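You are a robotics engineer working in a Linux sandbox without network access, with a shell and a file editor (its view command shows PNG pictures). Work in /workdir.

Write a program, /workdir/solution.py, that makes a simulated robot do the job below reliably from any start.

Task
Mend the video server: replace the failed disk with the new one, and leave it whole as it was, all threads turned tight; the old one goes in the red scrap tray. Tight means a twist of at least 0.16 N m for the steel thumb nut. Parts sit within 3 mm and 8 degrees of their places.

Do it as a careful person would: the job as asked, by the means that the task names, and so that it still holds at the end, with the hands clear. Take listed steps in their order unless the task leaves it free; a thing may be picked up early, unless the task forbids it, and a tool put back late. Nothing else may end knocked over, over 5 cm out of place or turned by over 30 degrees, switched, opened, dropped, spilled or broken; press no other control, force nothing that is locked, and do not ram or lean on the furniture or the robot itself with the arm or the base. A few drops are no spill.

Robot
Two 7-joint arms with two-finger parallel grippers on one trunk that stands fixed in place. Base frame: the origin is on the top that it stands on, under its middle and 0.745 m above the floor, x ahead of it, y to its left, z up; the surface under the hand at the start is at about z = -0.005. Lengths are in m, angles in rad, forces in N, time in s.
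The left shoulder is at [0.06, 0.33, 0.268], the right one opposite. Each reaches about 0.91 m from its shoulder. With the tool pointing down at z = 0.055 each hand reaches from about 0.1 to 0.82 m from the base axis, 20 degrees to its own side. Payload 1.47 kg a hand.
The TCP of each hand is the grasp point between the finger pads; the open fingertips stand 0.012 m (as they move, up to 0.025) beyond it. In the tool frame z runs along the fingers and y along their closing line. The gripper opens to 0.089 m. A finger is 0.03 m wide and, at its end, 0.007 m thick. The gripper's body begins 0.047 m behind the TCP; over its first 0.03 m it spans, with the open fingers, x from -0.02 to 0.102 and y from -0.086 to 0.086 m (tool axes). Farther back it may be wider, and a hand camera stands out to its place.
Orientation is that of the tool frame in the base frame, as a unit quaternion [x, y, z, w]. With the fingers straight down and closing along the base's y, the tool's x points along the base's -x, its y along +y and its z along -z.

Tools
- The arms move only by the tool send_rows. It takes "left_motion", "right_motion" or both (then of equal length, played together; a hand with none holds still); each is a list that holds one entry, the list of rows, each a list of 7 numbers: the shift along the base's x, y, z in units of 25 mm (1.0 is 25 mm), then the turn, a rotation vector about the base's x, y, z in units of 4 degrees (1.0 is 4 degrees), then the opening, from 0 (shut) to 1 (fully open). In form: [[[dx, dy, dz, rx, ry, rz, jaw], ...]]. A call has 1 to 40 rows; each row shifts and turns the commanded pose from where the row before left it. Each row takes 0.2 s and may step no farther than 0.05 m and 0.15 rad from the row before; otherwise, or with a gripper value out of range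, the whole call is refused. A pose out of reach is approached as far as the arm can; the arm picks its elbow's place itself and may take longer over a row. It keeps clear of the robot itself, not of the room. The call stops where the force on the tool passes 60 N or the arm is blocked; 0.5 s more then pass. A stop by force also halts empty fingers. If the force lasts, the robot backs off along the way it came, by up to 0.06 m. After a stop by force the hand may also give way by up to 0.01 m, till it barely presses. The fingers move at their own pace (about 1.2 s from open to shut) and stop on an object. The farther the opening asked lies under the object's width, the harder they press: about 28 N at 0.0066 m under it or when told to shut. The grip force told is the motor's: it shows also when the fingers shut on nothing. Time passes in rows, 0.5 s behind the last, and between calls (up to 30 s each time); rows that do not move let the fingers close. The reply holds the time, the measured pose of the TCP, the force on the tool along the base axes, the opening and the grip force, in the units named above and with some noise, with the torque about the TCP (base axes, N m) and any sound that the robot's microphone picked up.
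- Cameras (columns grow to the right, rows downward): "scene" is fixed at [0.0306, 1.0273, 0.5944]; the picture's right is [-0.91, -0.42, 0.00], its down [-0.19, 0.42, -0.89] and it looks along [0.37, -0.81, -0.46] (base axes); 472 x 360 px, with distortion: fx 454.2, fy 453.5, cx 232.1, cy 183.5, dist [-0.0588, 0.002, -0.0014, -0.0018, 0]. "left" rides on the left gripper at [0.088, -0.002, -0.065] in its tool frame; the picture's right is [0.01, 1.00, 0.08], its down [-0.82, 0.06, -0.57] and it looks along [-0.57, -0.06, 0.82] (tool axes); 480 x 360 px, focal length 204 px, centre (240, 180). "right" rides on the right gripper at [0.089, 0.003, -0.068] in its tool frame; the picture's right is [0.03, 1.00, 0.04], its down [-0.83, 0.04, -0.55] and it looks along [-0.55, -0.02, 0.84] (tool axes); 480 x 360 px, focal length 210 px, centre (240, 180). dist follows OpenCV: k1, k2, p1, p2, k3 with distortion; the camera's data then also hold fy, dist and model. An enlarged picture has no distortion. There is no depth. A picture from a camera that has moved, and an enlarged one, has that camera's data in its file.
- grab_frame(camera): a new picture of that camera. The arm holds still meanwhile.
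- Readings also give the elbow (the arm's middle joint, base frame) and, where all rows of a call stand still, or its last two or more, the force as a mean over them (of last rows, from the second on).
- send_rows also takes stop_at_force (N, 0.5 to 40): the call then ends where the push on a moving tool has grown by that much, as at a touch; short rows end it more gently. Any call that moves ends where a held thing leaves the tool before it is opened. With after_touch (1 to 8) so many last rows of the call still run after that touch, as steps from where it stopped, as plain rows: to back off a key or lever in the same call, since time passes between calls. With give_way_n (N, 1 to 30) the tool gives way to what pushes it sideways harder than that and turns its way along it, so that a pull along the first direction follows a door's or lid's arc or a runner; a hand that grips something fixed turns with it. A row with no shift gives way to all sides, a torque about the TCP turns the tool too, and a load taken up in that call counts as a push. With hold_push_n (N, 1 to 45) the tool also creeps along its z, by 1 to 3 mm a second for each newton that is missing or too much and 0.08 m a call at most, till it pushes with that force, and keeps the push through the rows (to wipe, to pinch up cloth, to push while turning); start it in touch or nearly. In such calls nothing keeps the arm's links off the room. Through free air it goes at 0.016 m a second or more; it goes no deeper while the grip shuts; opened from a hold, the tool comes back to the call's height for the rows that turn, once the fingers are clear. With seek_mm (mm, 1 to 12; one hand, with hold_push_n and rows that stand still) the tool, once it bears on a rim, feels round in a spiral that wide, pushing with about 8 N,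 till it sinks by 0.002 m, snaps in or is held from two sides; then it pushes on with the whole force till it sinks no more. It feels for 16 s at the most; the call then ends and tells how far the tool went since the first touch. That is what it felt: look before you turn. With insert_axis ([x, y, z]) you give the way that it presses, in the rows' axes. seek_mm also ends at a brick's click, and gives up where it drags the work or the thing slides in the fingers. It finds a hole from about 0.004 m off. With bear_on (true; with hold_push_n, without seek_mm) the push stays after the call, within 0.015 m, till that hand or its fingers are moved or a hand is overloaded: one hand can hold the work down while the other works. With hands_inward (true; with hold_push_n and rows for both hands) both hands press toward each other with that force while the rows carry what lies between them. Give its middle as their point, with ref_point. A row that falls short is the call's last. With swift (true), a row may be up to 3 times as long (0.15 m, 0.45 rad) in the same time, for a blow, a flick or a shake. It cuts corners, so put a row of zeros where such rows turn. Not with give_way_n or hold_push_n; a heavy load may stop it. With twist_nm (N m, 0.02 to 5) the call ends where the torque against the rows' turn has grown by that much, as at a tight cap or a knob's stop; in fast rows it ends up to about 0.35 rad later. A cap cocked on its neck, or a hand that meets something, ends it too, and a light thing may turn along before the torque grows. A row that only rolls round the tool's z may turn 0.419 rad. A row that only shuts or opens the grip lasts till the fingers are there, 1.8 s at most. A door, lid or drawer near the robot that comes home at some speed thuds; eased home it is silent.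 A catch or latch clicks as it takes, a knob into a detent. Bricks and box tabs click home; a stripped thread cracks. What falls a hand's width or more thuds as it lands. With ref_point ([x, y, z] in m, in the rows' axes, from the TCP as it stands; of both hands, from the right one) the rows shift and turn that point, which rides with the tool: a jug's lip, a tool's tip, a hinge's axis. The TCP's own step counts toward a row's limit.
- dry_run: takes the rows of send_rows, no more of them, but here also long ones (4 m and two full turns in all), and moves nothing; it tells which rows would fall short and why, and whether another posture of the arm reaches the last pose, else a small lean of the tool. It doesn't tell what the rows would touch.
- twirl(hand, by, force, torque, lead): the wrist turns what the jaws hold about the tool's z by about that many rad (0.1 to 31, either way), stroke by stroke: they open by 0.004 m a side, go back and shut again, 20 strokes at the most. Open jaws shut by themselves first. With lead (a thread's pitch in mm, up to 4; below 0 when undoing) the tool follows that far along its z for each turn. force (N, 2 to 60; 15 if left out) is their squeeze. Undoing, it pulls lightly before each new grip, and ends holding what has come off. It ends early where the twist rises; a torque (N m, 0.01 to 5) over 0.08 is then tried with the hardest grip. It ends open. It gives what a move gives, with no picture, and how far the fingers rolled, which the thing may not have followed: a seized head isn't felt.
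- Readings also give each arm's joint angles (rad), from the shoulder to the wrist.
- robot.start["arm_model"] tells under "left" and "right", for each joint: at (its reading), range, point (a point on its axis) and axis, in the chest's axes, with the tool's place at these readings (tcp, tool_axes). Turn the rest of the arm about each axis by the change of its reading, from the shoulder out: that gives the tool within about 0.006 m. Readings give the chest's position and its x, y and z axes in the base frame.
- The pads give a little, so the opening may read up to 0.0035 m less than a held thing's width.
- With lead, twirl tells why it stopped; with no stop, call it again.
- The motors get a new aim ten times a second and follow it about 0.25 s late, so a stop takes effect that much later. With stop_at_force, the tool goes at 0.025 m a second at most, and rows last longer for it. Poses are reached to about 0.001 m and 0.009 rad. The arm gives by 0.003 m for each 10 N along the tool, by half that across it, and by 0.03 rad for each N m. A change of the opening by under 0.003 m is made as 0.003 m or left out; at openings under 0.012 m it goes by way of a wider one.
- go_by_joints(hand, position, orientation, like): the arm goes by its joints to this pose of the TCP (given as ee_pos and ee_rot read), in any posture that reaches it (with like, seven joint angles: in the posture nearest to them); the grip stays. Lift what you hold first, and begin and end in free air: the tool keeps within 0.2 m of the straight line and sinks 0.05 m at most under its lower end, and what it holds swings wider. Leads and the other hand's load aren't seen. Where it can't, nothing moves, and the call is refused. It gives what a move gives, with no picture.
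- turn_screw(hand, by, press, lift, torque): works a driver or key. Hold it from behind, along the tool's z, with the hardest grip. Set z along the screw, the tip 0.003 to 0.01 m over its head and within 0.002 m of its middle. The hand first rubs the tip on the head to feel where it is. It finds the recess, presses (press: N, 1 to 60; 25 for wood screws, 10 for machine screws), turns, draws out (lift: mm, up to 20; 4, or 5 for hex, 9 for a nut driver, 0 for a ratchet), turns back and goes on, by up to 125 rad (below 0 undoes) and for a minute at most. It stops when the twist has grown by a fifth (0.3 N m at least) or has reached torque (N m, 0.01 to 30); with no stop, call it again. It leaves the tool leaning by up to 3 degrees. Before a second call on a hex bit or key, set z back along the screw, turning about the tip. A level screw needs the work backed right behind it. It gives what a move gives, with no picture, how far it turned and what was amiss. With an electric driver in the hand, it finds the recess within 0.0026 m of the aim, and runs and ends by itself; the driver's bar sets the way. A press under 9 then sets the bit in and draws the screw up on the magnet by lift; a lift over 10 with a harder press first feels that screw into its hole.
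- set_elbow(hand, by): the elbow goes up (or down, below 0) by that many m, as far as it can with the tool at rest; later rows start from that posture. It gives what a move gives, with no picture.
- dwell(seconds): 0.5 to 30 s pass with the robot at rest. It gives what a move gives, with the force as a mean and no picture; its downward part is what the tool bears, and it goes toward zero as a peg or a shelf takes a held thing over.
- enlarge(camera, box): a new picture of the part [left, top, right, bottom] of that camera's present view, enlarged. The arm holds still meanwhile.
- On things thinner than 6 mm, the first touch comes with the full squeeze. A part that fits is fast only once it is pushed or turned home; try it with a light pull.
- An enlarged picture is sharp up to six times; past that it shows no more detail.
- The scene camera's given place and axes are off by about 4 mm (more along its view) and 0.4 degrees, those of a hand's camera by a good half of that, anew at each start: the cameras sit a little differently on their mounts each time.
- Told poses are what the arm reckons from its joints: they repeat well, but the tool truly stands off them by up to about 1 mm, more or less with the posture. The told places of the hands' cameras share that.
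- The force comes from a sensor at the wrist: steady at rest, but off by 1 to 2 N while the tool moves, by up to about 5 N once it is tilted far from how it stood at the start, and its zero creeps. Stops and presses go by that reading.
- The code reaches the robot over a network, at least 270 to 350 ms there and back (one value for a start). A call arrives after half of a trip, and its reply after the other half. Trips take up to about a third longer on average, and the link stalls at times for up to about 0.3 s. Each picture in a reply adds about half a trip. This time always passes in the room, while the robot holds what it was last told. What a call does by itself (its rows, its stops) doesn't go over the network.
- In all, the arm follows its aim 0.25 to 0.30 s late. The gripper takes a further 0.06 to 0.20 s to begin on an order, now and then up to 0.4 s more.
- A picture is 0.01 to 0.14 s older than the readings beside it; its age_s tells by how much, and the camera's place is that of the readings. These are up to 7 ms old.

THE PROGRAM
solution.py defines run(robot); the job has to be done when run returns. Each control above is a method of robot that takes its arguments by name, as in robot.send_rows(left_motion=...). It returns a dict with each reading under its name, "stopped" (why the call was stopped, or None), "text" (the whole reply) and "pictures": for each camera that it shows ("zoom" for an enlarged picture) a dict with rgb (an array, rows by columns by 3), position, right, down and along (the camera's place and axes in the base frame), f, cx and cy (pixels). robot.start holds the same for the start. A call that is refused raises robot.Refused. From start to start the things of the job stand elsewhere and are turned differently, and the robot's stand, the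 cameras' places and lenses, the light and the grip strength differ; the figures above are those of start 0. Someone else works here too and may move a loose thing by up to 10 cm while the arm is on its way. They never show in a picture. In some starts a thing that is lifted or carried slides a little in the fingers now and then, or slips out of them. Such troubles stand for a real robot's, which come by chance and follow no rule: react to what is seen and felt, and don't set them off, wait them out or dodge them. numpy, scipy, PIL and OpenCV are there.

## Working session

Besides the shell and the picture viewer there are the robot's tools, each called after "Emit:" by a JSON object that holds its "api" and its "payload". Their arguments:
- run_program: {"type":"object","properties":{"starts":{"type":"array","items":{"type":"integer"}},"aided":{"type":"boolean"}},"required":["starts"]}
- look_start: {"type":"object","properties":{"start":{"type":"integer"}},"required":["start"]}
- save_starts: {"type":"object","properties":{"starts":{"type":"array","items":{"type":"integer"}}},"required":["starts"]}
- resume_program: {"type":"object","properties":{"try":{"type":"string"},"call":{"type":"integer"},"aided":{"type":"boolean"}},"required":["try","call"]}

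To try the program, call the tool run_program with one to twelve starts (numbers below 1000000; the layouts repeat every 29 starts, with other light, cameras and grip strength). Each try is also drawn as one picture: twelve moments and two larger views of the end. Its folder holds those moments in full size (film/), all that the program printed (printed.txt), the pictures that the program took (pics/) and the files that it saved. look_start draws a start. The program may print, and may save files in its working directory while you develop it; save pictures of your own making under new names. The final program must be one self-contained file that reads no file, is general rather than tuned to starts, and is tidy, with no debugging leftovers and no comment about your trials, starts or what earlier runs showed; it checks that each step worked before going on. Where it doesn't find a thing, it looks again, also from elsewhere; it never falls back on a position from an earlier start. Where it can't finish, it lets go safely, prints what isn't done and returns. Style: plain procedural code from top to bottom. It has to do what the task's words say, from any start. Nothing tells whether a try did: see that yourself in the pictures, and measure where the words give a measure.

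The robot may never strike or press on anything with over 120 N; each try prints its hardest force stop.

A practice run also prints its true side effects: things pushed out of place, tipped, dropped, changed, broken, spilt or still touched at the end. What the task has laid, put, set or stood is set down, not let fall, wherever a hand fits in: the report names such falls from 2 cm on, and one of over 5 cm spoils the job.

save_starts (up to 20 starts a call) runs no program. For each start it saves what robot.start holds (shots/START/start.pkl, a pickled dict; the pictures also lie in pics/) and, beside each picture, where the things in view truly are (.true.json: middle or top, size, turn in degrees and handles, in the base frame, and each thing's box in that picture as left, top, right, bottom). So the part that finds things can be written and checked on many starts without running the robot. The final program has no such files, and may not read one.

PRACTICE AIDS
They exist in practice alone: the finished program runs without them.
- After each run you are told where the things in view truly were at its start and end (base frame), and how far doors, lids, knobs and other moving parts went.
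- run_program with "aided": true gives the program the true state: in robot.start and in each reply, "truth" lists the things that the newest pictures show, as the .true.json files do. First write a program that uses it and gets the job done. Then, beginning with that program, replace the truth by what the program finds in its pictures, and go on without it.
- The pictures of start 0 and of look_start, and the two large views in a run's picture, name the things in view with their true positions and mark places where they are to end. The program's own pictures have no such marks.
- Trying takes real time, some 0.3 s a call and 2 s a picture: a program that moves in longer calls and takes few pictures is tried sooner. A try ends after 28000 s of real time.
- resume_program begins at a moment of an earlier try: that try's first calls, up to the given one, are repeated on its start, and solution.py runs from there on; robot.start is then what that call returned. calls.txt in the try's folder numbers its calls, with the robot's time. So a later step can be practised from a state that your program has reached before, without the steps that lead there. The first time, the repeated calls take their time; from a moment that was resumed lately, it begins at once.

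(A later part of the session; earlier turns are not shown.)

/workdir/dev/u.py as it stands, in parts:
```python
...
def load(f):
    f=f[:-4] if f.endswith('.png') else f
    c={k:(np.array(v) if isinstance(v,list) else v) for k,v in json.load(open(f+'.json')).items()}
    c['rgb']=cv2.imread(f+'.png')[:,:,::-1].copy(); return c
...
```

```bash
cd /workdir && sed -n 420,460p src/f_task.py && cat src/e_find.py && cat src/b_geom.py && cat dev/tail.py && cat dev/mock.py && cat dev/l.sh dev/e.py
```

```text
    left, right, scene = make_arm(robot, LEFT), make_arm(robot, RIGHT), make_scene()
    left_nut, right_nut = scene.nuts
    steps = [
        ("lowering the left hand", duck, left),
        ("parking the left hand", park, left),
        ("lowering the right hand", duck, right),
        ("gauging the right hand", calibrate, right, scene),
        ("parking the right hand", park, right),
        ("gauging the left hand", calibrate, left, scene),
        ("taking off the left nut", take_nut_off, left, scene, left_nut),
        ("taking off the right nut", take_nut_off, left, scene, right_nut),
        ("taking off the lid", take_lid_off, left, scene),
        ("parking the left hand", park, left),
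        ("finding the failed disk", find_failed_disk, right, scene),
        ("scrapping the failed disk", scrap_failed_disk, right, scene),
        ("fitting the new disk", fit_new_disk, right, scene),
        ("parking the right hand", park, right),
        ("putting on the lid", put_lid_on, left, scene),
        ("screwing on the right nut", put_nut_on, left, scene, right_nut),
        ("screwing on the left nut", put_nut_on, left, scene, left_nut),
    ]
    while steps and attempt(*steps[0]):
        steps.pop(0)
    for arm in (left, right):
        attempt(f"parking the {arm.name} hand", park, arm)
    print("Not done: " + ", ".join(name for name, *_ in steps) if steps else "The server is mended.")


# ---------------------------------------------------------------- finding things

def candidates(cam, part, guess, reach, swing, freedoms):
    """Where a picture shows the part within reach and swing of the guess, as (pose, support), best first."""
    spacing = min(3.5 * np.linalg.norm(guess[0] - cam["position"]) / cam["f"], part.radius / 7)
    turn_step = 1.3 * np.degrees(spacing / part.radius)
    count = round(min(swing, part.period / 2) / turn_step)
    turns = [turned(turn_step * i) @ guess[1] for i in range(-count, count + 1)]
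    return [(pose, support) for pose, support in match(cam, part.model, guess[0], reach, spacing, turns, freedoms)
            if support > part.least and abs(pose[0][2] - guess[0][2]) < 0.03 and tilt_of(pose[1]) < 25]


def sight(arm, part, guess, reach=0.012, swing=6):
    """The part's pose near the guess as seen from where the hand is, or None."""
    found = candidates(picture(arm, guess[0], part.radius + reach), part, guess, reach, swing, part.freedoms)
    return found[0][0] if found else None


def must_sight(arm, part, guess, **options):
    pose = sight(arm, part, guess, **options)
    if pose is None:
        raise Trouble(f"the {part.name} is not to be seen where it should be")
    return pose


def views(arm, around):
    """Pictures of the place about a spot, from one vantage after another, each with the spot it is aimed at."""
    for shift, yaw in (((0, 0, 0), 0), ((0, 0, 0), 180), ((0, 0.12, 0), 0), ((0, -0.12, 0), 0), ((0.1, 0, 0), 180)):
        spot = np.array([np.clip(around[0], NEAREST, NEAREST + 0.1), around[1], OVERLOOK]) + shift
        travel(arm, spot, easy_yaw(arm, spot, yaw), JAW_OPEN)
        yield picture(arm), spot


def survey(arm, part, around, levels, reach=0.18, suits=lambda cam, pose: True):
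    """Look round a spot for a part that rests at one of the levels. Gives its rough pose."""
    freedoms = FREE if part.freedoms is FREE else SHIFT_SPIN
    for cam, centre in views(arm, around):
        found = [(support, level, pose) for level in levels
                 for pose, support in candidates(cam, part, (at_level(centre, level), UPRIGHT), reach, 180, freedoms)
                 if suits(cam, pose)]
        if found:
            _, level, pose = max(found, key=lambda item: item[0])
            return pose if freedoms is FREE else (at_level(pose[0], level), pose[1])
    raise Trouble(f"the {part.name} was not found")


def find(arm, part, guess, view, around=None, levels=(LID_LEVEL,)):
    """Measure a large part from close above, the hand turned by view against it. Look round if it has gone."""
    for side in (0, 0, 180, 90):
        yaw = easy_yaw(arm, guess[0], angles_of(guess[1])[0] + view + side)
        spot = at_level(point_of((guess[0], turned(yaw)), -0.03), max(guess[0][2] + 0.1, CLEAR))
        travel(arm, spot, yaw, JAW_OPEN)
        pose = sight(arm, part, guess, reach=0.02)
        if pose is not None:
            return pose
        guess = survey(arm, part, guess[0] if around is None else around, levels)
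    raise Trouble(f"the {part.name} was not found")


def colour_at(cam, points):
    pixels = (project(cam, points) - 0.5).astype(np.float32)
    return cv2.remap(cam["rgb"], pixels[..., 0], pixels[..., 1], cv2.INTER_LINEAR).astype(float)


def tab_colour(cam, disk):
    """Between BLUE and RED."""
    points = [[point_of(disk, x, y, TAB_SIZE[2]) for x in np.linspace(-0.014, 0.014, 9)] for y in (-0.002, 0, 0.002)]
    red, _, blue = np.median(colour_at(cam, np.array(points)), axis=(0, 1))
    return (red - blue) / (max(red, blue) + 10)


def tray_in(cam, centre, reach):
    """The pose of the red tray within reach of centre, its x along the long side, or None."""
    spacing = 0.003
    grid = np.arange(-reach, reach, spacing)
    offsets = np.dstack([*np.meshgrid(grid, grid), np.zeros((len(grid), len(grid)))])
    red, green, blue = colour_at(cam, at_level(centre, TRAY_RIM) + offsets).transpose(2, 0, 1)
    redness = (red - 10) / (np.maximum(green, blue) + 1) * (np.linalg.norm(offsets, axis=2) < reach)
    mask = redness > max(1.3, (1 + np.percentile(redness, 96)) / 2)
    mask = cv2.morphologyEx(mask.astype(np.uint8), cv2.MORPH_OPEN, np.ones((5, 5)))
    _, labels = cv2.connectedComponents(cv2.dilate(mask, np.ones((9, 9))))
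    sizes = np.bincount(labels[mask > 0], minlength=1)
    if sizes.max() * spacing ** 2 < 0.008:
        return None
    corners = cv2.boxPoints(cv2.minAreaRect(offsets[(labels == sizes.argmax()) & (mask > 0)][:, :2].astype(np.float32)))
    short, long = sorted((corners[1] - corners[0], corners[2] - corners[1]), key=np.linalg.norm)
    if not (0.09 < np.linalg.norm(short) < 0.21 and 0.15 < np.linalg.norm(long) < 0.31):
        return None
    return at_level(centre[:2] + corners.mean(0), TRAY_FLOOR), turned(wrap(heading(long), 180))


def find_tray(arm, around):
    for _ in range(3):
        tray = next(filter(None, (tray_in(cam, centre, 0.32) for cam, centre in views(arm, around))), None)
        if tray is None:
            break
        if apart(tray[0], around) < 0.04:
            return tray
        around = tray[0]
    raise Trouble("the red tray was not found")


def find_standing_disk(arm, scene, disk):
    """The rough pose of a disk that stands outside the server."""
    def suits(cam, pose):
        return apart(pose[0], scene.server[0]) > 0.09 and disk.colour * tab_colour(cam, pose) > 0.15

    return survey(arm, DISK, disk.spot, [DISK_SIZE[2]], 0.11, suits)


def sight_loose_nut(arm, spot, freedoms):
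    """The likeliest pose of the wheel of a nut near a spot, however it lies, and its support."""
    cam = picture(arm, spot, 0.04)
    found = []
    for tilt in NUT_TILTS:
        turns = [turned(yaw, tilt) for yaw in range(0, 360, 15 if tilt % 180 else 360)]
        found += match(cam, whole_nut_edges, spot, 0.018, 0.0012, turns, freedoms)
    return max(((pose, weakest_support(cam, whole_nut_edges, pose)) for pose, _ in found), key=lambda item: item[1])


def sight_nut_again(arm, known, freedoms):
    """The nut's pose as seen from here, or None. A faint fit counts if it bears out the known pose."""
    pose, support = sight_loose_nut(arm, known[0], freedoms)
    same = apart(pose[0], known[0]) < 0.007 and pose[1][:, 2] @ known[1][:, 2] > 0.95
    return pose if support > (0.27 if same else 0.45) else None


def yaws_tried(nut, spot):
    """Those at which the hand has gone for the nut at this spot in vain."""
    return [yaw for where, yaw in nut.tried if apart(where, spot) < 0.02]


def spot_loose_nut(arm, scene, nut, cam):
    """Enlarge the round spots that a wide view shows on the bench and on the lid. Gives the nut's pose or None."""
    taken = [other.spot for other in scene.nuts if other is not nut]
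    taken += [point_of(scene.server, y=y) for y in (STUD_Y, -STUD_Y)]

    def possible(spot):
        offset = spot - scene.server[0]
        over_lid = all(np.abs(offset @ scene.server[1])[:2] < np.array(LID_SIZE[:2]) / 2)
        return (over_lid == (spot[2] > LID_LEVEL) and offset[0] < FREE_BEHIND
                and all(apart(spot, other) > 0.012 for other in taken))

    spots = (match(cam, far_nut_edges, at_level(nut.spot, 0.008), 0.35, 0.005, [UPRIGHT], SLIDE, keep=20)
             + match(cam, far_nut_edges, scene.server[0] + 0.01 * UP, 0.11, 0.003, [UPRIGHT], SLIDE))
    best, most = None, -np.inf
    for (spot, _), roundness in sorted(spots, key=lambda item: 3 * apart(item[0][0], nut.spot) - item[1]):
        if most < 0.5 and roundness > 0.25 and possible(spot):
            pose, support = sight_loose_nut(arm, spot, SLIDE_SPIN)
            belief = support - 0.4 * apart(spot, nut.spot) - 0.05 * len(yaws_tried(nut, spot))
            if support > 0.4 and belief > most and possible(pose[0]):
                best, most = pose, belief
    return best


def hover(arm, spot, wrist, ahead):
    yaw = yaw_for(arm, spot, wrist)
    travel(arm, at_level(point_of((spot, turned(yaw)), ahead), CLEAR), yaw, 0.05)


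def ray_to(arm, seen):
    return unit(seen[0] - arm.position - arm.turn @ (arm.mount["position"] + arm.camera_fix))


def line_of_sight(arm, seen):
    """Gives (across, value) such that across @ point = value on the line from the hand's camera to a pose."""
    ray = ray_to(arm, seen)
    across = np.eye(3) - np.outer(ray, ray)
    return across, across @ seen[0]


def solve(equations, tolerance):
    rows, values = np.vstack([row for row, _ in equations]), np.hstack([value for _, value in equations])
    solved = np.linalg.lstsq(rows, values, rcond=None)[0]
    if np.abs(rows @ solved - values).max() > tolerance:
        raise Trouble("the views of the nut do not agree")
    return solved


def calibrate(arm, scene):
    """Learn how the hand's camera truly sits from several views of one nut, and the true levels by touch."""
    scene.server = survey(arm, CLOSED_SERVER, scene.server[0], [LID_LEVEL])
    top = point_of(scene.server, 0, arm.side * STUD_Y, NUT_HIGH)
    lines, equations = [], []
    for wrist, ahead in ((SWING, 0), (0, 0), (-SWING, 0.06), (-SWING, 0)):
        hover(arm, top, -arm.side * wrist, ahead)
        across, value = line_of_sight(arm, must_sight(arm, NUT, (top, UPRIGHT), reach=0.024))
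        lines.append((across, value))
        equations.append((np.hstack([across, -across @ arm.turn]), value))
    felt = feel_level(arm, solve(lines, 0.012), arm.aim[3], 0.012)
    top, camera_fix = np.split(solve(equations + [(np.eye(6)[2], felt)], 0.001), 2)
    beside = point_of((top, scene.server[1]), 0.03, -arm.side * 0.035, -NUT_HIGH)
    error = feel_level(arm, beside, arm.aim[3], THREAD) - LID_LEVEL
    arm.camera_fix += camera_fix
    arm.board += error
    for levels in (arm.position, arm.place, arm.aim):
        levels[2] -= error


# ---------------------------------------------------------------- geometry

def unit(vectors):
    return vectors / (np.linalg.norm(vectors, axis=-1, keepdims=True) + 1e-12)


def wrap(angle, period=360.0):
    return (angle + period / 2) % period - period / 2


def turned(yaw, pitch=0.0, roll=0.0):
    return Rotation.from_euler("ZYX", [yaw, pitch, roll], degrees=True).as_matrix()


def angles_of(turn):
    return Rotation.from_matrix(turn).as_euler("ZYX", degrees=True)


def tilt_of(turn):
    return np.degrees(np.arccos(np.clip(turn[2, 2], -1, 1)))


def heading(vector):
    return np.degrees(np.arctan2(vector[1], vector[0]))


def at_level(point, z):
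    return np.array([point[0], point[1], z])


def apart(a, b):
    """Distance seen from above."""
    return np.hypot(a[0] - b[0], a[1] - b[1])


def point_of(pose, x=0.0, y=0.0, z=0.0):
    return pose[0] + pose[1] @ (x, y, z)


def clearance(points, size):
    """How far points keep from a block that reaches down from the origin; below 0 if they enter it."""
    return np.c_[np.abs(points[:, :2]) - np.array(size[:2]) / 2, points[:, 2]].max(axis=1).min()


def unless_moved(known, seen):
    """Keep a pose that was measured from close by, unless a rougher look clearly differs."""
    angle = np.degrees(Rotation.from_matrix(seen[1] @ known[1].T).magnitude())
    return seen if np.linalg.norm(seen[0] - known[0]) > 0.003 or angle > 1.5 else known


# ---- development logging
import warnings as _w; _w.simplefilter("ignore")
import sys as _sys, time as _time, traceback as _tb
_LOG = open("log.txt", "w"); _ST = {"t": 0, "n": 0, "truth": []}
def _log(*a):
    print(f"{_ST['n']:3d} {_ST['t']:4.0f}", *a, file=_LOG, flush=True)
def _mm(v): return "(" + ",".join(f"{1000*x:.1f}" for x in v) + ")"
def _f1(v, n=1): return "(" + ",".join(f"{x:.{n}f}" for x in v) + ")"
def _chain():
    f = _sys._getframe(2); out = []
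    while f and f.f_code.co_name != "run":
        n = f.f_code.co_name
        if not n.startswith(("_", "<")) and n not in ("play",): out.append(n)
        f = f.f_back
    return out
class _Spy:
    def __init__(s, r): s._r = r
    def __getattr__(s, k):
        v = getattr(s._r, k)
        if k in ("start", "Refused") or not callable(v): return v
        def _call(**kw):
            r = v(**kw); _ST["n"] += 1
            if "time_s" in r: _ST["t"] = r["time_s"]
            if r.get("truth") and k in ("grab_frame", "enlarge"):
                _ST["truth"] = r["truth"]
                for t in r["truth"]:
                    if "centre" in t and t["name"] in ("video server", "server lid", "new disk", "failed disk", "steel thumb nut"):
                        _log("  TRUTH", t["name"], t["centre"], t.get("yaw"), t.get("tilt"))
            return r
        return _call
_read = read
def read(arm, reply):
    _read(arm, reply)
    ex = [l[:400 if "passed its limit" in l else 90] for l in reply["text"].split("\n") if not l.startswith(("chest", "right_", "left_", "time", "stops so")) and "joints allow" not in l]
    ex = ["STOP" + e.split("row")[1][:3] if "changed by as much" in e else e for e in ex]
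    _log("M", arm.name[0], "<".join(_chain()[:2]), _mm(arm.position), _f1(arm.place[3:]), "F" + _f1(arm.force), f"T{reply[arm.name+'_ft_torque'][2]:.2f} w{1000*arm.width:.1f}", "|".join(ex) if _ST["n"] else "")
_match = match
def match(cam, model, centre, *a, **k):
    t = _time.process_time(); found = _match(cam, model, centre, *a, **k)
    p = found[0][0]
    _log("V", getattr(model, "__name__", "partial"), _mm(p[0]), "d" + _mm(p[0] - centre), _f1(angles_of(p[1])), _f1([f[1] for f in found], 2), f"{_time.process_time()-t:.1f}s")
    return found
def _spy(name):
    fn = globals()[name]
    def _wrapped(*a, **k):
        out = fn(*a, **k)
        if name == "calibrate": _log("R calibrate", a[0].name, _mm(a[0].camera_fix), f"board {1000*a[0].board:.1f}")
        elif name == "sight_loose_nut": _log("R", name, _mm(out[0][0]), f"tilt {tilt_of(out[0][1]):.0f} to {heading(out[0][1][:,2]):.0f} s {out[1]:.2f}")
        elif name == "stances_at_nut": _log("R", name, len(out), [_f1(o, 3) for o in out[:3]])
        elif isinstance(out, tuple) and len(out) == 2 and getattr(out[1], "shape", 0) == (3, 3): _log("R", name, _mm(out[0]), _f1(angles_of(out[1])), f"tilt {tilt_of(out[1]):.0f} to {heading(out[1][:,2]):.0f}")
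        elif isinstance(out, float): _log("R", name, f"{out:.4f}")
        elif isinstance(out, np.ndarray): _log("R", name, _mm(out))
        else: _log("R", name, out)
        return out
    globals()[name] = _wrapped
for _n in ("calibrate", "feel_level", "tray_in", "tab_colour", "sight_loose_nut", "nut_on_stud", "stances_at_nut", "in_reach", "held_nut", "look_at_lid"): _spy(_n)
def _init(self, *a):
    Exception.__init__(self, *a); _log("X TROUBLE", *a)
Trouble.__init__ = _init
_run = run
def run(robot):
    try:
        _run(_Spy(robot))
    except Exception:
        _log("X CRASH", _tb.format_exc()); print("CRASH", _tb.format_exc()[-100:])
# kinematic smoke test: exercises all code paths with faked contacts and sightings; argv[1] = chance of a faked fault
import sys,os,pickle,random,io,contextlib,numpy as np,traceback
from scipy.spatial.transform import Rotation as R
src=open('/workdir/solution.py').read(); start=pickle.load(open('/workdir/shots/1/start.pkl','rb'))
os.makedirs('/tmp/mock',exist_ok=True); os.chdir('/tmp/mock')
def frames():
    f=sys._getframe(1); out={}
    while f: out.setdefault(f.f_code.co_name,f.f_locals); f=f.f_back
    return out
class Robot:
    class Refused(Exception): pass
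    def __init__(s,p):
        s.start=start; s.t=0; s.n=0; s.bad=lambda k=1:random.random()<p*k
        s.a={h:dict(p=np.array(start[h+'_ee_pos']),R=R.from_quat(start[h+'_ee_rot']),w=0.089,held=0) for h in('left','right')}
    def reply(s,stopped=None,text=''):
        r=dict(stopped=stopped,text=text,time_s=s.t); s.n+=1; assert s.n<6000,'endless'
        for h,a in s.a.items():
            sg=1 if h=='left' else -1; x=a['R'].apply([-1,0,0])
            rel=(np.arctan2(x[1],x[0])-np.arctan2(a['p'][1]-sg*0.33,a['p'][0]-0.06))%(2*np.pi)-np.pi
            r.update({h+'_ee_pos':a['p'].tolist(),h+'_ee_rot':a['R'].as_quat().tolist(),h+'_wrist_force':[0,0,0],h+'_ft_torque':[0,0,a.get('T',0)],h+'_grip_width':a['w'],h+'_grip_force':0,h+'_joint angles':[0]*6+[sg*rel],h+'_elbow':[0,0,0.5]})
        return r
    def send_rows(s,left_motion=None,right_motion=None,**k):
        a=s.a['left' if left_motion else 'right']; rows=(left_motion or right_motion)[0]; F=frames(); z0=a['p'][2]
        assert 1<=len(rows)<=40 and all(type(x) is float for r in rows for x in r)
        for r in np.array(rows):
            v=np.radians(r[3:6]*4); roll=np.linalg.norm(np.cross(v,a['R'].apply([0,0,1])))<0.005
            assert np.linalg.norm(r[:3])<=2.0001 and np.linalg.norm(v)<=(0.419 if roll else 0.15) and 0<=r[6]<=1,r
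            a['p']=a['p']+r[:3]*0.025; a['R']=R.from_rotvec(v)*a['R']
        s.t+=0.2*len(rows)+0.9
        if 'grasp' in F and 'travel' not in F and r[6]==0: a['held']=0 if s.bad() else F['grasp']['thing'].width
        elif r[6]*0.089>a['held'] or s.bad(0.1): a['held']=0
        a['w']=max(r[6]*0.089,a['held']); a['T']=0.3 if 'tighten' in F and abs(np.array(rows)[:,5]).sum()>0 and random.random()<0.5 else 0
        if 'land' in F and 'stop_at_force' in k and a['p'][2]<F['land']['level']+F['land']['arm'].board:
            a['p'][2]=F['land']['level']+F['land']['arm'].board+0.0015+(0.02 if s.bad() else 0); return s.reply('force')
        if 'stop_at_force' in k and s.bad(): return s.reply('force')
        if 'twist_nm' in k and random.random()<0.3: return s.reply('twist')
        return s.reply(None,'heard: pop snap' if 'strain' in F and not s.bad() else '')
    def twirl(s,hand,**k): s.a[hand].update(w=0.032,held=0); return s.reply(None,'' if s.bad() else 'rose to the torque')
    def dry_run(s,left_motion=None,right_motion=None):
        rows=(left_motion or right_motion)[0]; assert len(rows)<=40 and all(len(r)==7 for r in rows)
        return dict(text='short' if s.bad() else 'every row is in reach',stopped=None)
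    def dwell(s,seconds): return s.reply()
    def go_by_joints(s,hand,position,orientation,like=None):
        if s.bad(): raise s.Refused('no')
        s.a[hand].update(p=np.array(position),R=R.from_quat(orientation)); return s.reply()
    def cam(s,h):
        c=dict(start['pictures'][h])
        if h=='scene': return c
        a=s.a[h]; d=a['R']*R.from_quat(start[h+'_ee_rot']).inv()
        c['position']=a['p']+d.apply(c['position']-start[h+'_ee_pos'])
        for k in('right','down','along'): c[k]=d.apply(c[k])
        return c
    def grab_frame(s,camera): return dict(pictures={camera:s.cam(camera)},stopped=None,text='')
    def enlarge(s,camera,box):
        assert 0<=box[0]<box[2]<=480 and 0<=box[1]<box[3]<=360,box
        return dict(pictures={'zoom':s.cam(camera)},stopped=None,text='')
seen=set()
def once(p,seed):
    random.seed(seed); G={}; exec(compile(src,'solution.py','exec'),G); rob=Robot(p); real=dict(G)
    def match(cam,model,centre,reach,step,turns,freedoms,*a,**k):
        key=getattr(model,'__name__','p'),len(freedoms)
        if key not in seen: seen.add(key); real['match'](cam,model,centre,min(reach,3*step),step,turns[:2],freedoms,*a,**k)
        return [((np.array(centre),turns[len(turns)//2]),0.1 if rob.bad() or ('nut_on_stud' in frames() and 'put_nut_on' in frames() and 'top' not in frames()['put_nut_on']) else 0.9+(0.05 if rob.bad(3) else 0))]
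    def tab_colour(cam,disk):
        real['tab_colour'](cam,disk); F=frames()
        return -0.5 if any('new' in k or 'spare' in k for k in F) else 0.5
    def tray_in(cam,centre,*a,**k):
        real['tray_in'](cam,centre,*a,**k); return None if rob.bad() else (G['at_level'](centre,0.004),np.eye(3))
    G.update(weakest_support=lambda *a:real["weakest_support"](*a)*0+(0.1 if rob.bad() else 0.7),match=match,tab_colour=tab_colour,tray_in=tray_in)
    o=io.StringIO()
    with contextlib.redirect_stdout(o):
        try: G['run'](rob)
        except Exception: print('CRASH',traceback.format_exc())
    if 'CRASH' in o.getvalue():
        print('seed',seed,open('log.txt').read()[-900:] if '_LOG' in G else o.getvalue()[-900:]); sys.exit(1)
    return f"{rob.n} calls {rob.t:.0f}s: "+o.getvalue().strip().split('\n')[-1][:100]
print('mock:',once(0,0))
n=int(sys.argv[1]) if len(sys.argv)>1 else 6
for i in range(n): once(0.03*(1+i%4),i)
print('mock faults ok')
#!/bin/sh
# l.sh start from to [pattern]
d=$1; case $d in runs*) ;; *) d=$(ls -d runs/*_start$1 | tail -1);; esac
awk -v a=$2 -v b=$3 '$1>=a && $1<=b' $d/log.txt | grep -E "${4:- (M|V|R|X) }" | sed 's/ M / /; s/_edges//; s/ (0.0,0.0,0.0)//; s/ [0-9.]*s$//; s/^ *//; s/  */ /g' | cut -c1-${5:-140}
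def sub(f,a,b):
    s=open(f).read(); assert s.count(a)==1,(f,a,s.count(a)); open(f,'w').write(s.replace(a,b))
def cut(f,a,z,b):
    s=open(f).read(); assert s.count(a)==1,(f,a,s.count(a)); i=s.index(a); j=s.index(z,i); open(f,'w').write(s[:i]+b+s[j:])
H,B,C,D,E_,F=['/workdir/src/'+n for n in ('a_head.py','b_geom.py','c_vision.py','d_arm.py','e_find.py','f_task.py')]
```

```bash
cd /workdir && ls runs | tail -30 && ls runs/054_start2048 && head -c 6000 runs/054_start2048/calls.txt
```

```text
050_start2018
051_start2018
052_start2018
053_start2020
053_start2021
053_start2022
053_start2023
053_start2024
053_start2030
053_start2031
053_start2032
053_start2033
053_start2034
053_start2035
053_start2036
054_start2037
054_start2038
054_start2039
054_start2040
054_start2041
054_start2042
054_start2043
054_start2044
054_start2045
054_start2046
054_start2047
054_start2048
055_start2048
056_start2048
057_start2048
calls.txt
film
film.png
pics
printed.txt
solution.py
1 1.2 s send_rows
2 4.5 s send_rows
3 5.6 s send_rows
4 9.5 s send_rows
5 11.4 s send_rows
6 12.4 s send_rows
7 12.8 s grab_frame
8 15.7 s send_rows
9 16.0 s enlarge
10 20.4 s send_rows
11 20.7 s enlarge
12 24.9 s send_rows
13 25.3 s enlarge
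14 26.9 s send_rows
15 27.2 s enlarge
16 29.0 s send_rows
17 30.8 s send_rows
18 34.0 s send_rows
19 35.1 s send_rows
20 36.2 s send_rows
21 37.3 s send_rows
22 38.6 s send_rows
23 41.1 s send_rows
24 44.1 s send_rows
25 45.2 s send_rows
26 46.3 s send_rows
27 47.5 s send_rows
28 52.3 s send_rows
29 54.7 s send_rows
30 57.1 s send_rows
31 58.2 s send_rows
32 65.3 s send_rows
33 65.7 s grab_frame
34 68.5 s send_rows
35 68.9 s enlarge
36 73.2 s send_rows
37 73.6 s enlarge
38 77.9 s send_rows
39 78.2 s enlarge
40 79.7 s send_rows
41 80.1 s enlarge
42 81.8 s send_rows
43 83.8 s send_rows
44 87.0 s send_rows
45 88.0 s send_rows
46 89.1 s send_rows
47 90.2 s send_rows
48 91.4 s send_rows
49 94.1 s send_rows
50 97.0 s send_rows
51 98.1 s send_rows
52 99.2 s send_rows
53 100.2 s send_rows
54 106.1 s send_rows
55 106.5 s enlarge
56 109.2 s send_rows
57 109.6 s enlarge
58 111.1 s send_rows
59 111.4 s enlarge
60 113.2 s send_rows
61 116.0 s send_rows
62 117.7 s send_rows
63 120.9 s send_rows
64 128.4 s send_rows
65 135.8 s send_rows
66 142.7 s send_rows
67 150.2 s send_rows
68 157.5 s send_rows
69 164.6 s send_rows
70 171.8 s send_rows
71 178.9 s send_rows
72 181.3 s send_rows
73 182.6 s send_rows
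74 184.7 s send_rows
75 196.1 s send_rows
76 198.5 s send_rows
77 199.5 s send_rows
78 201.0 s send_rows
79 203.5 s send_rows
80 209.0 s send_rows
81 209.3 s enlarge
82 212.6 s send_rows
83 213.0 s enlarge
84 214.4 s send_rows
85 214.8 s enlarge
86 216.4 s send_rows
87 219.2 s send_rows
88 220.9 s send_rows
89 223.9 s send_rows
90 230.8 s send_rows
91 238.1 s send_rows
92 245.2 s send_rows
93 252.6 s send_rows
94 259.6 s send_rows
95 266.9 s send_rows
96 274.2 s send_rows
97 275.7 s send_rows
98 276.9 s send_rows
99 284.1 s send_rows
100 286.6 s send_rows
101 287.9 s send_rows
102 291.4 s send_rows
103 302.7 s send_rows
104 305.1 s send_rows
105 306.1 s send_rows
106 307.6 s send_rows
107 310.1 s send_rows
108 315.6 s send_rows
109 315.9 s enlarge
110 317.7 s send_rows
111 320.7 s send_rows
112 322.4 s send_rows
113 325.2 s send_rows
114 326.5 s send_rows
115 330.4 s send_rows
116 341.5 s send_rows
117 344.0 s send_rows
118 345.0 s send_rows
119 347.0 s send_rows
120 349.5 s send_rows
121 355.0 s send_rows
122 361.4 s send_rows
123 361.8 s grab_frame
124 362.5 s enlarge
125 366.1 s send_rows
126 366.5 s grab_frame
127 369.5 s send_rows
128 369.8 s grab_frame
129 370.4 s enlarge
130 374.7 s send_rows
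131 377.2 s send_rows
132 380.9 s send_rows
133 382.0 s send_rows
134 383.2 s send_rows
135 384.9 s send_rows
136 387.8 s send_rows
137 389.3 s send_rows
138 390.4 s send_rows
139 391.6 s send_rows
140 392.7 s send_rows
141 393.8 s send_rows
142 394.9 s send_rows
143 396.0 s send_rows
144 398.4 s send_rows
145 402.0 s send_rows
146 412.8 s send_rows
147 414.7 s send_rows
148 415.7 s send_rows
149 417.4 s send_rows
150 418.9 s send_rows
151 423.7 s send_rows
152 424.1 s grab_frame
153 428.4 s send_rows
154 428.8 s grab_frame
155 429.4 s enlarge
156 433.2 s send_rows
157 433.6 s grab_frame
158 437.0 s send_rows
159 440.0 s send_rows
160 443.6 s send_rows
161 444.7 s send_rows
162 445.7 s send_rows
163 447.0 s send_rows
164 448.1 s send_rows
165 448.5 s enlarge
166 452.2 s send_rows
167 456.7 s send_rows
168 458.2 s send_rows
169 460.9 s send_rows
170 466.3 s send_rows
171 466.7 s enlarge
172 467.2 s grab_frame
173 469.0 s send_rows
174 479.2 s send_rows
175 480.3 s send_rows
176 481.4 s send_rows
177 482.5 s send_rows
178 483.6 s send_rows
179 484.7 s send_rows
180 485.8 s send_rows
181 486.8 s send_rows
182 488.3 s send_rows
183 490.7 s send_rows
184 491.9 s send_rows
185 493.5 s send_rows
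186 495.0 s send_rows
187 498.6 s send_rows
188 499.7 s send_rows
189 500.8 s send_rows
190 501.9 s send_rows
191 509.8 s send_rows
192 515.1 s send_rows
193 515.5 s enlarge
194 517.4 s send_rows
195 517.8 s enlarge
196 520.7 s send_rows
197 521.1 s enlarge
198 525.0 s send_rows
199 525.3 s enlarge
200 527.2 s send_rows
201 538.3 s send_rows
202 540.0 s send_rows
203 542.8 s send_rows
204 545.5 s send_rows
205 549.2 s send_rows
206 549.5 s grab_frame
207 551.1 s send_rows
208 554.3 s send_rows
209 555.4 s send_rows
210 557.3 s send_rows
211 558.6 s send_rows
212 563.9 s send_rows
213 564.2 s enlarge
214 567.1 s send_rows
215 567.5 s enlarge
216 571.4 s send_rows
217 571.8 s grab_frame
218 572.5 s enlarge
219 573.2 s dry_run
220 575.1 s send_rows
221 575.5 s enlarge
222 585.6 s send_rows
223 586.0 s enlarge
224 588.0 s send_rows
225 591.5 s send_rows
226 592.6 s send_rows
227 593.7 s send_rows
228 595.4 s send_rows
229 595.7 s enlarge
230 598.0 s send_rows
231 600.9 s send_rows
232 604.2 s send_rows
233 604.5 s enlarge
234 605.1 s enlarge
235 606.7 s send_rows
236 608.9 s send_rows
237 610.0 s send_rows
238 611.5 s send_rows
239 612.8 s send_rows
240 614.5 s send_rows
241 614.9 s enlarge
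242 617.0 s send_rows
243 617.4 s enlarge
244 618.9 s send_rows
245 619.2 s enlarge
246 620.9 s send_rows
247 623.4 s send_rows
248 625.2 s send_rows
249 628.2 s send_rows
250 635.5 s send_rows
251 642.8 s send_rows
252 650.0 s send_rows
253 657.3 s send_rows
254 664.4 s send_rows
255 671.3 s send_rows
256 678.2 s send_rows
257 702.6 s twirl
258 703.8 s send_rows
259 705.1 s send_rows
260 706.8 s send_rows
261 708.4 s send_rows
262 712.0 s send_rows
263 713.1 s send_rows
264 714.2 s send_rows
265 715.3 s send_rows
266 721.9 s send_rows
267 722.2 s enlarge
268 723.9 s send_rows
269 724.3 s enlarge
270 726.6 s send_rows
271 727.0 s grab_frame
272 727.6 s enlarge
273 728.3 s dry_run
274 730.2 s send_rows
275 730.6 s enlarge
276 740.0 s send_rows
277 740.4 s enlarge
278 742.4 s send_rows
279 746.0 s send_rows
280 747.1 s send_rows
281 748.2 s send_rows
282 749.7 s send_rows
283 750.1 s enlarge
284 752.3 s send
```

```bash
cd /workdir && for d in 055 056 057; do echo == $d; ls runs/${d}_start2048; cat runs/${d}_start2048/printed.txt | head -60 | cut -c1-300; tail -25 runs/${d}_start2048/solution.py; done; md5sum solution.py old/solution_final_054.py; ls shots | wc -l; ls shots | tr '\n' ' '
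```

```text
== 055
calls.txt
film
film.png
pics
printed.txt
solution.py
time_s: 47.5
left_ee_pos: [0.3202, 0.4797, 0.3354]
left_ee_rot: [0.707, 0.707, 0.001, 0.001]
left_joint angles: [-0.532, -0.609, 0.005, 2.278, 0.005, 1.47, 1.044]
left_elbow: [-0.047, 0.266, 0.5379]
right_ee_pos: [0.3317, 0.1125, 0.2583]
right_ee_rot: [0.839, -0.544, 0.002, 0.0]
right_wrist_force: [0.2, 0.4, -0.5]
right_joint angles: [1.909, 0.251, -0.99, 1.77, 0.218, 1.241, 2.014]
right_elbow: [0.0682, -0.2211, 0.5451]
right joints allow a turn about the tool's z of: [1.571, -5.061]
def run(robot):
    for line in robot.start["text"].split("\n"):
        if not line.startswith(("chest", "left_w", "left_f", "left_g", "right_g", "right_f")):
            print(line[:260])
    robot.grab_frame(camera="right")
    robot.grab_frame(camera="left")
    robot.grab_frame(camera="scene")
== 056
calls.txt
film
film.png
pics
printed.txt
solution.py
time_s: 52.3
left_ee_pos: [0.3201, 0.4799, 0.3354]
left_ee_rot: [0.707, 0.707, 0.001, 0.001]
left_joint angles: [-0.532, -0.609, 0.005, 2.278, 0.005, 1.47, 1.044]
left_elbow: [-0.047, 0.266, 0.5379]
right_ee_pos: [0.3244, -0.2556, 0.3214]
right_ee_rot: [0.734, -0.679, -0.001, -0.007]
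right_wrist_force: [0.2, 0.2, 0.2]
right_joint angles: [1.346, -1.005, -0.63, 2.342, -0.524, 1.674, 2.398]
right_elbow: [0.0402, -0.5561, 0.4611]
right joints allow a turn about the tool's z of: [2.793, -6.283]
the right forearm leant on something, up to 120 N
hardest press of base, trunk or arm so far: 120 N
stops so far: 1
stopped in row 12 (right hand): the arm was blocked (forearm on something outside); the commanded pose is now the measured one
def run(robot):
    for line in robot.start["text"].split("\n"):
        if not line.startswith(("chest", "left_w", "left_f", "left_g", "right_g", "right_f")):
            print(line[:260])
    robot.grab_frame(camera="right")
    robot.grab_frame(camera="left")
    robot.grab_frame(camera="scene")
== 057
calls.txt
film
film.png
pics
printed.txt
solution.py
time_s: 58.2
left_ee_pos: [0.3201, 0.48, 0.3353]
left_ee_rot: [0.707, 0.707, 0.001, 0.001]
left_joint angles: [-0.532, -0.609, 0.005, 2.278, 0.005, 1.47, 1.044]
left_elbow: [-0.047, 0.267, 0.5379]
right_ee_pos: [0.32, -0.3398, 0.3324]
right_ee_rot: [0.709, -0.705, 0.002, -0.013]
right_wrist_force: [0.0, 0.2, 0.0]
right_joint angles: [1.079, -1.08, -0.602, 2.337, -0.534, 1.744, 2.215]
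right_elbow: [-0.0258, -0.5541, 0.4441]
right joints allow a turn about the tool's z of: [3.142, -5.934]
the right forearm leant on something, up to 18 N
hardest press of base, trunk or arm so far: 132 N
stops so far: 3
def run(robot):
    for line in robot.start["text"].split("\n"):
        if not line.startswith(("chest", "left_w", "left_f", "left_g", "right_g", "right_f")):
            print(line[:260])
    robot.grab_frame(camera="right")
    robot.grab_frame(camera="left")
    robot.grab_frame(camera="scene")
f493076240a66585518feb65d0224a95  solution.py
f493076240a66585518feb65d0224a95  old/solution_final_054.py
39
0 1 10 1000 1001 1002 1003 11 12 13 14 15 16 17 18 19 2 20 21 22 23 24 25 26 27 28 29 3 30 31 4 5 58 59 6 60 7 8 9 
```

```bash
cd /workdir && python3 - <<'E'
import pickle,glob,numpy as np,os
for d in sorted(glob.glob('shots/*'),key=lambda s:int(s.split('/')[1])):
    s=pickle.load(open(d+'/start.pkl','rb'))
    print(d, 'L',np.round(s['left_ee_pos'],2),np.round(s['left_elbow'],2),np.round(s['left_joint angles'],2),'R',np.round(s['right_ee_pos'],2),np.round(s['right_elbow'],2),np.round(s['right_joint angles'],2))
print(s['arm_model'])
E
```

```text
shots/0 L [0.33 0.2  0.4 ] [0.01 0.45 0.54] [ 1.02 -0.62 -0.37  2.05 -0.21  1.67 -2.45] R [ 0.29 -0.13  0.45] [ 0.01 -0.4   0.55] [ 0.86 -0.48 -0.1   1.83 -0.04  1.78 -2.38]
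shots/1 L [0.34 0.2  0.37] [0.   0.45 0.53] [ 0.98 -0.64 -0.36  2.15 -0.21  1.6  -2.46] R [ 0.31 -0.07  0.43] [ 0.02 -0.36  0.56] [ 0.74 -0.34  0.05  1.8   0.02  1.67 -2.36]
shots/2 L [0.35 0.18 0.41] [0.07 0.46 0.53] [ 1.4  -0.6  -0.58  1.93 -0.32  1.72 -2.29] R [ 0.38 -0.1   0.41] [ 0.05 -0.36  0.56] [ 0.91 -0.26 -0.24  1.77 -0.06  1.63 -2.46]
shots/3 L [0.37 0.14 0.38] [0.05 0.41 0.55] [ 1.15 -0.43 -0.44  1.96 -0.18  1.57 -2.4 ] R [ 0.35 -0.18  0.37] [ 0.02 -0.44  0.54] [ 1.09 -0.57 -0.42  2.1  -0.22  1.57 -2.42]
shots/4 L [0.38 0.27 0.41] [0.07 0.51 0.5 ] [ 1.43 -0.79 -0.7   1.95 -0.49  1.81 -2.38] R [ 0.33 -0.33  0.4 ] [ 0.03 -0.55  0.46] [ 1.31 -1.   -0.59  2.05 -0.53  1.95 -2.39]
shots/5 L [0.34 0.19 0.39] [0.02 0.46 0.54] [ 1.11 -0.61 -0.43  2.06 -0.24  1.65 -2.41] R [ 0.38 -0.1   0.38] [ 0.05 -0.36  0.56] [ 0.89 -0.27 -0.21  1.87 -0.06  1.53 -2.46]
shots/6 L [0.29 0.13 0.45] [0.   0.4  0.55] [ 0.8  -0.48 -0.06  1.84 -0.03  1.78 -2.4 ] R [ 0.29 -0.14  0.45] [ 0.   -0.41  0.55] [ 0.86 -0.51 -0.1   1.86 -0.05  1.78 -2.38]
shots/7 L [0.38 0.08 0.34] [0.04 0.34 0.57] [ 0.62 -0.24  0.03  1.96  0.01  1.42 -2.49] R [ 0.31 -0.23  0.37] [-0.01 -0.49  0.51] [ 1.03 -0.77 -0.4   2.21 -0.28  1.66 -2.43]
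shots/8 L [0.35 0.18 0.37] [0.04 0.45 0.54] [ 1.18 -0.6  -0.48  2.09 -0.26  1.59 -2.37] R [ 0.37 -0.11  0.37] [ 0.04 -0.38  0.56] [ 0.92 -0.33 -0.26  1.95 -0.08  1.52 -2.46]
shots/9 L [0.29 0.13 0.43] [-0.01  0.41  0.55] [ 0.81 -0.52 -0.07  1.96 -0.04  1.71 -2.39] R [ 0.37 -0.12  0.37] [ 0.05 -0.4   0.56] [ 1.08 -0.38 -0.39  1.98 -0.14  1.51 -2.42]
shots/10 L [0.28 0.15 0.42] [-0.01  0.43  0.54] [ 0.9  -0.59 -0.14  2.01 -0.08  1.72 -2.37] R [ 0.37 -0.14  0.4 ] [ 0.04 -0.4   0.56] [ 1.07 -0.39 -0.38  1.9  -0.14  1.61 -2.43]
shots/11 L [0.34 0.19 0.44] [0.01 0.42 0.55] [ 0.89 -0.51 -0.28  1.87 -0.14  1.76 -2.52] R [ 0.32 -0.05  0.46] [ 0.04 -0.34  0.56] [ 0.73 -0.25  0.08  1.64  0.02  1.75 -2.33]
shots/12 L [0.34 0.2  0.39] [0.03 0.47 0.53] [ 1.21 -0.65 -0.48  2.06 -0.29  1.67 -2.36] R [ 0.38 -0.1   0.42] [ 0.04 -0.33  0.57] [ 0.44 -0.24  0.16  1.73  0.04  1.65 -2.55]
shots/13 L [0.3  0.12 0.45] [0.01 0.39 0.56] [ 0.84 -0.45 -0.08  1.82 -0.03  1.77 -2.38] R [ 0.3  -0.1   0.46] [ 0.01 -0.37  0.56] [ 0.71 -0.38  0.03  1.75  0.01  1.77 -2.4 ]
shots/14 L [0.35 0.18 0.37] [0.04 0.45 0.54] [ 1.19 -0.58 -0.48  2.09 -0.26  1.58 -2.37] R [ 0.38 -0.11  0.42] [ 0.05 -0.36  0.56] [ 0.91 -0.26 -0.24  1.76 -0.06  1.64 -2.46]
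shots/15 L [0.35 0.18 0.42] [0.02 0.42 0.55] [ 0.97 -0.49 -0.33  1.91 -0.15  1.7  -2.48] R [ 0.37 -0.12  0.4 ] [ 0.05 -0.38  0.56] [ 1.06 -0.34 -0.37  1.86 -0.12  1.6  -2.43]
shots/16 L [0.33 0.21 0.39] [-0.01  0.44  0.54] [ 0.89 -0.63 -0.3   2.11 -0.18  1.63 -2.51] R [ 0.32 -0.06  0.43] [ 0.03 -0.35  0.56] [ 0.7  -0.3   0.09  1.77  0.03  1.67 -2.35]
shots/17 L [0.35 0.18 0.37] [0.02 0.44 0.54] [ 1.1  -0.57 -0.42  2.09 -0.22  1.58 -2.41] R [ 0.37 -0.14  0.34] [ 0.04 -0.4   0.56] [ 1.02 -0.42 -0.36  2.1  -0.14  1.44 -2.44]
shots/18 L [0.33 0.33 0.42] [-0.03  0.18  0.51] [-0.89 -0.8   0.47  2.04  0.34  1.83  2.68] R [ 0.55 -0.33  0.36] [ 0.16 -0.48  0.51] [ 1.9  -0.66 -1.38  1.58 -0.65  1.68 -2.66]
shots/19 L [0.31 0.24 0.4 ] [0.   0.5  0.51] [ 1.12 -0.79 -0.42  2.1  -0.3   1.77 -2.39] R [ 0.38 -0.1   0.37] [ 0.05 -0.36  0.56] [ 0.87 -0.29 -0.2   1.94 -0.06  1.49 -2.46]
shots/20 L [0.37 0.28 0.37] [0.07 0.54 0.48] [ 1.47 -0.92 -0.72  2.07 -0.57  1.81 -2.31] R [ 0.39 -0.07  0.35] [ 0.05 -0.33  0.57] [ 0.64 -0.2   0.03  1.92  0.01  1.43 -2.47]
shots/21 L [0.35 0.17 0.35] [0.03 0.44 0.54] [ 1.07 -0.54 -0.42  2.15 -0.21  1.49 -2.42] R [ 0.37 -0.14  0.4 ] [ 0.04 -0.4   0.56] [ 1.07 -0.4  -0.38  1.92 -0.14  1.6  -2.43]
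shots/22 L [0.34 0.2  0.39] [0.01 0.45 0.54] [ 1.01 -0.61 -0.37  2.08 -0.21  1.63 -2.45] R [ 0.3  -0.12  0.44] [ 0.01 -0.4   0.55] [ 0.86 -0.47 -0.09  1.88 -0.04  1.73 -2.37]
shots/23 L [0.31 0.08 0.42] [0.01 0.36 0.56] [ 0.69 -0.38  0.07  1.86  0.03  1.66 -2.39] R [ 0.29 -0.13  0.46] [ 0.01 -0.4   0.55] [ 0.86 -0.47 -0.1   1.82 -0.04  1.79 -2.38]
shots/24 L [0.37 0.27 0.38] [0.08 0.53 0.48] [ 1.49 -0.88 -0.73  2.02 -0.56  1.81 -2.31] R [ 0.32 -0.06  0.42] [ 0.03 -0.35  0.56] [ 0.71 -0.3   0.09  1.8   0.03  1.65 -2.35]
shots/25 L [0.3  0.12 0.44] [-0.    0.39  0.55] [ 0.74 -0.47 -0.01  1.87 -0.    1.74 -2.41] R [ 0.29 -0.14  0.44] [-0.01 -0.42  0.54] [ 0.87 -0.55 -0.11  1.93 -0.06  1.75 -2.38]
shots/26 L [0.36 0.14 0.37] [0.03 0.4  0.56] [ 0.92 -0.42 -0.28  2.01 -0.11  1.53 -2.47] R [ 0.37 -0.13  0.38] [ 0.04 -0.39  0.56] [ 1.   -0.37 -0.33  1.96 -0.12  1.53 -2.44]
shots/27 L [0.36 0.16 0.41] [0.04 0.42 0.55] [ 1.14 -0.46 -0.43  1.9  -0.19  1.67 -2.41] R [ 0.36 -0.15  0.38] [ 0.03 -0.42  0.55] [ 1.05 -0.46 -0.38  2.   -0.17  1.57 -2.43]
shots/28 L [0.28 0.15 0.44] [-0.01  0.42  0.54] [ 0.87 -0.56 -0.11  1.94 -0.06  1.76 -2.38] R [ 0.3  -0.12  0.46] [ 0.   -0.39  0.56] [ 0.77 -0.44 -0.03  1.8  -0.01  1.78 -2.4 ]
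shots/29 L [0.28 0.15 0.46] [-0.    0.41  0.55] [ 0.83 -0.52 -0.09  1.82 -0.04  1.83 -2.4 ] R [ 0.38 -0.11  0.39] [ 0.05 -0.37  0.56] [ 0.88 -0.3  -0.22  1.88 -0.06  1.56 -2.47]
shots/30 L [0.4  0.24 0.41] [0.07 0.47 0.53] [ 1.38 -0.62 -0.73  1.89 -0.4   1.72 -2.45] R [ 0.31 -0.06  0.44] [ 0.03 -0.35  0.56] [ 0.74 -0.3   0.05  1.74  0.02  1.7  -2.35]
shots/31 L [0.29 0.15 0.46] [-0.01  0.4   0.55] [ 0.76 -0.52 -0.05  1.83 -0.03  1.82 -2.43] R [ 0.37 -0.14  0.42] [ 0.04 -0.4   0.56] [ 1.07 -0.39 -0.38  1.85 -0.14  1.66 -2.44]
shots/58 L [0.29 0.14 0.43] [-0.    0.42  0.54] [ 0.93 -0.56 -0.15  1.96 -0.08  1.74 -2.35] R [ 0.3  -0.11  0.47] [ 0.01 -0.37  0.56] [ 0.73 -0.4   0.01  1.74  0.    1.81 -2.41]
shots/59 L [0.35 0.18 0.43] [0.04 0.44 0.54] [ 1.21 -0.55 -0.48  1.9  -0.25  1.74 -2.38] R [ 0.32 -0.04  0.37] [ 0.03 -0.35  0.56] [ 0.75 -0.3   0.07  1.95  0.02  1.5  -2.32]
shots/60 L [0.28 0.15 0.42] [-0.01  0.43  0.54] [ 0.87 -0.6  -0.12  2.01 -0.07  1.72 -2.38] R [ 0.38 -0.09  0.34] [ 0.05 -0.35  0.56] [ 0.78 -0.26 -0.12  1.98 -0.03  1.43 -2.47]
shots/1000 L [0.35 0.17 0.38] [0.   0.41 0.55] [ 0.82 -0.5  -0.23  2.06 -0.11  1.57 -2.53] R [ 0.38 -0.11  0.38] [ 0.04 -0.37  0.56] [ 0.88 -0.3  -0.22  1.92 -0.07  1.52 -2.46]
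shots/1001 L [0.37 0.14 0.39] [0.03 0.39 0.56] [ 0.92 -0.39 -0.28  1.93 -0.11  1.59 -2.48] R [ 0.37 -0.14  0.34] [ 0.04 -0.41  0.55] [ 1.04 -0.44 -0.38  2.09 -0.16  1.46 -2.43]
shots/1002 L [0.28 0.16 0.43] [-0.01  0.43  0.54] [ 0.92 -0.59 -0.15  1.97 -0.09  1.76 -2.36] R [ 0.31 -0.06  0.45] [ 0.03 -0.35  0.56] [ 0.68 -0.29  0.1   1.69  0.03  1.74 -2.36]
shots/1003 L [0.35 0.18 0.41] [0.04 0.45 0.54] [ 1.19 -0.56 -0.47  1.96 -0.24  1.69 -2.38] R [ 0.37 -0.12  0.41] [ 0.11 -0.44  0.54] [ 1.72 -0.53 -0.78  1.81 -0.37  1.71 -2.19]
{'left': {'at': [1.19398, -0.5599, -0.46845, 1.95651, -0.24278, 1.69122, -2.38412], 'range': [[-3.05433, 3.05433], [-2.02458, 2.05949], [-3.05433, 3.05433], [-0.05236, 3.15905], [-3.05433, 3.05433], [-1.65806, 3.10669], [-3.05433, 3.05433]], 'point': [[0.06, 0.33, 0.0], [0.06, 0.33, 0.0], [0.0027, 0.4747, 0.2483], [0.0394, 0.4465, 0.2732], [0.2924, 0.2323, 0.3891], [0.2924, 0.2323, 0.3891], [0.3474, 0.1799, 0.2921]], 'axis': [[0.0, 0.0, -1.0], [0.9298, 0.368, 0.0], [0.1954, -0.4939, -0.8473], [0.6889, 0.684, -0.2398], [-0.7202, 0.6832, -0.1204], [0.6883, 0.7254, -0.0011], [0.0006, 0.001, 1.0]], 'slides': [False, False, False, False, False, False, False], 'tcp': [0.3474, 0.1798, 0.1423], 'tool_axes': [[-1.0, 0.0017, 0.0006], [0.0017, 1.0, -0.001], [-0.0006, -0.001, -1.0]]}, 'right': {'at': [1.72229, -0.53058, -0.7861, 1.81252, -0.36966, 1.71217, -2.18707], 'range': [[-3.05433, 3.05433], [-2.02458, 2.05949], [-3.05433, 3.05433], [-0.05236, 3.15905], [-3.05433, 3.05433], [-1.65806, 3.10669], [-3.05433, 3.05433]], 'point': [[0.06, -0.33, 0.0], [0.06, -0.33, 0.0], [0.0824, -0.4766, 0.2527], [0.1143, -0.4393, 0.2715], [0.3271, -0.187, 0.3913], [0.3271, -0.187, 0.3913], [0.3709, -0.1249, 0.2943]], 'axis': [[0.0, 0.0, 1.0], [-0.9886, -0.1509, 0.0], [0.0764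, -0.5003, 0.8625], [-0.7906, 0.4967, 0.3581], [0.5716, 0.8083, 0.1408], [-0.8165, 0.5773, 0.0005], [-0.0005, 0.0002, -1.0]], 'slides': [False, False, False, False, False, False, False], 'tcp': [0.3708, -0.1249, 0.1445], 'tool_axes': [[-1.0, -0.0008, 0.0005], [-0.0008, 1.0, 0.0002], [-0.0005, 0.0002, -1.0]]}}
```

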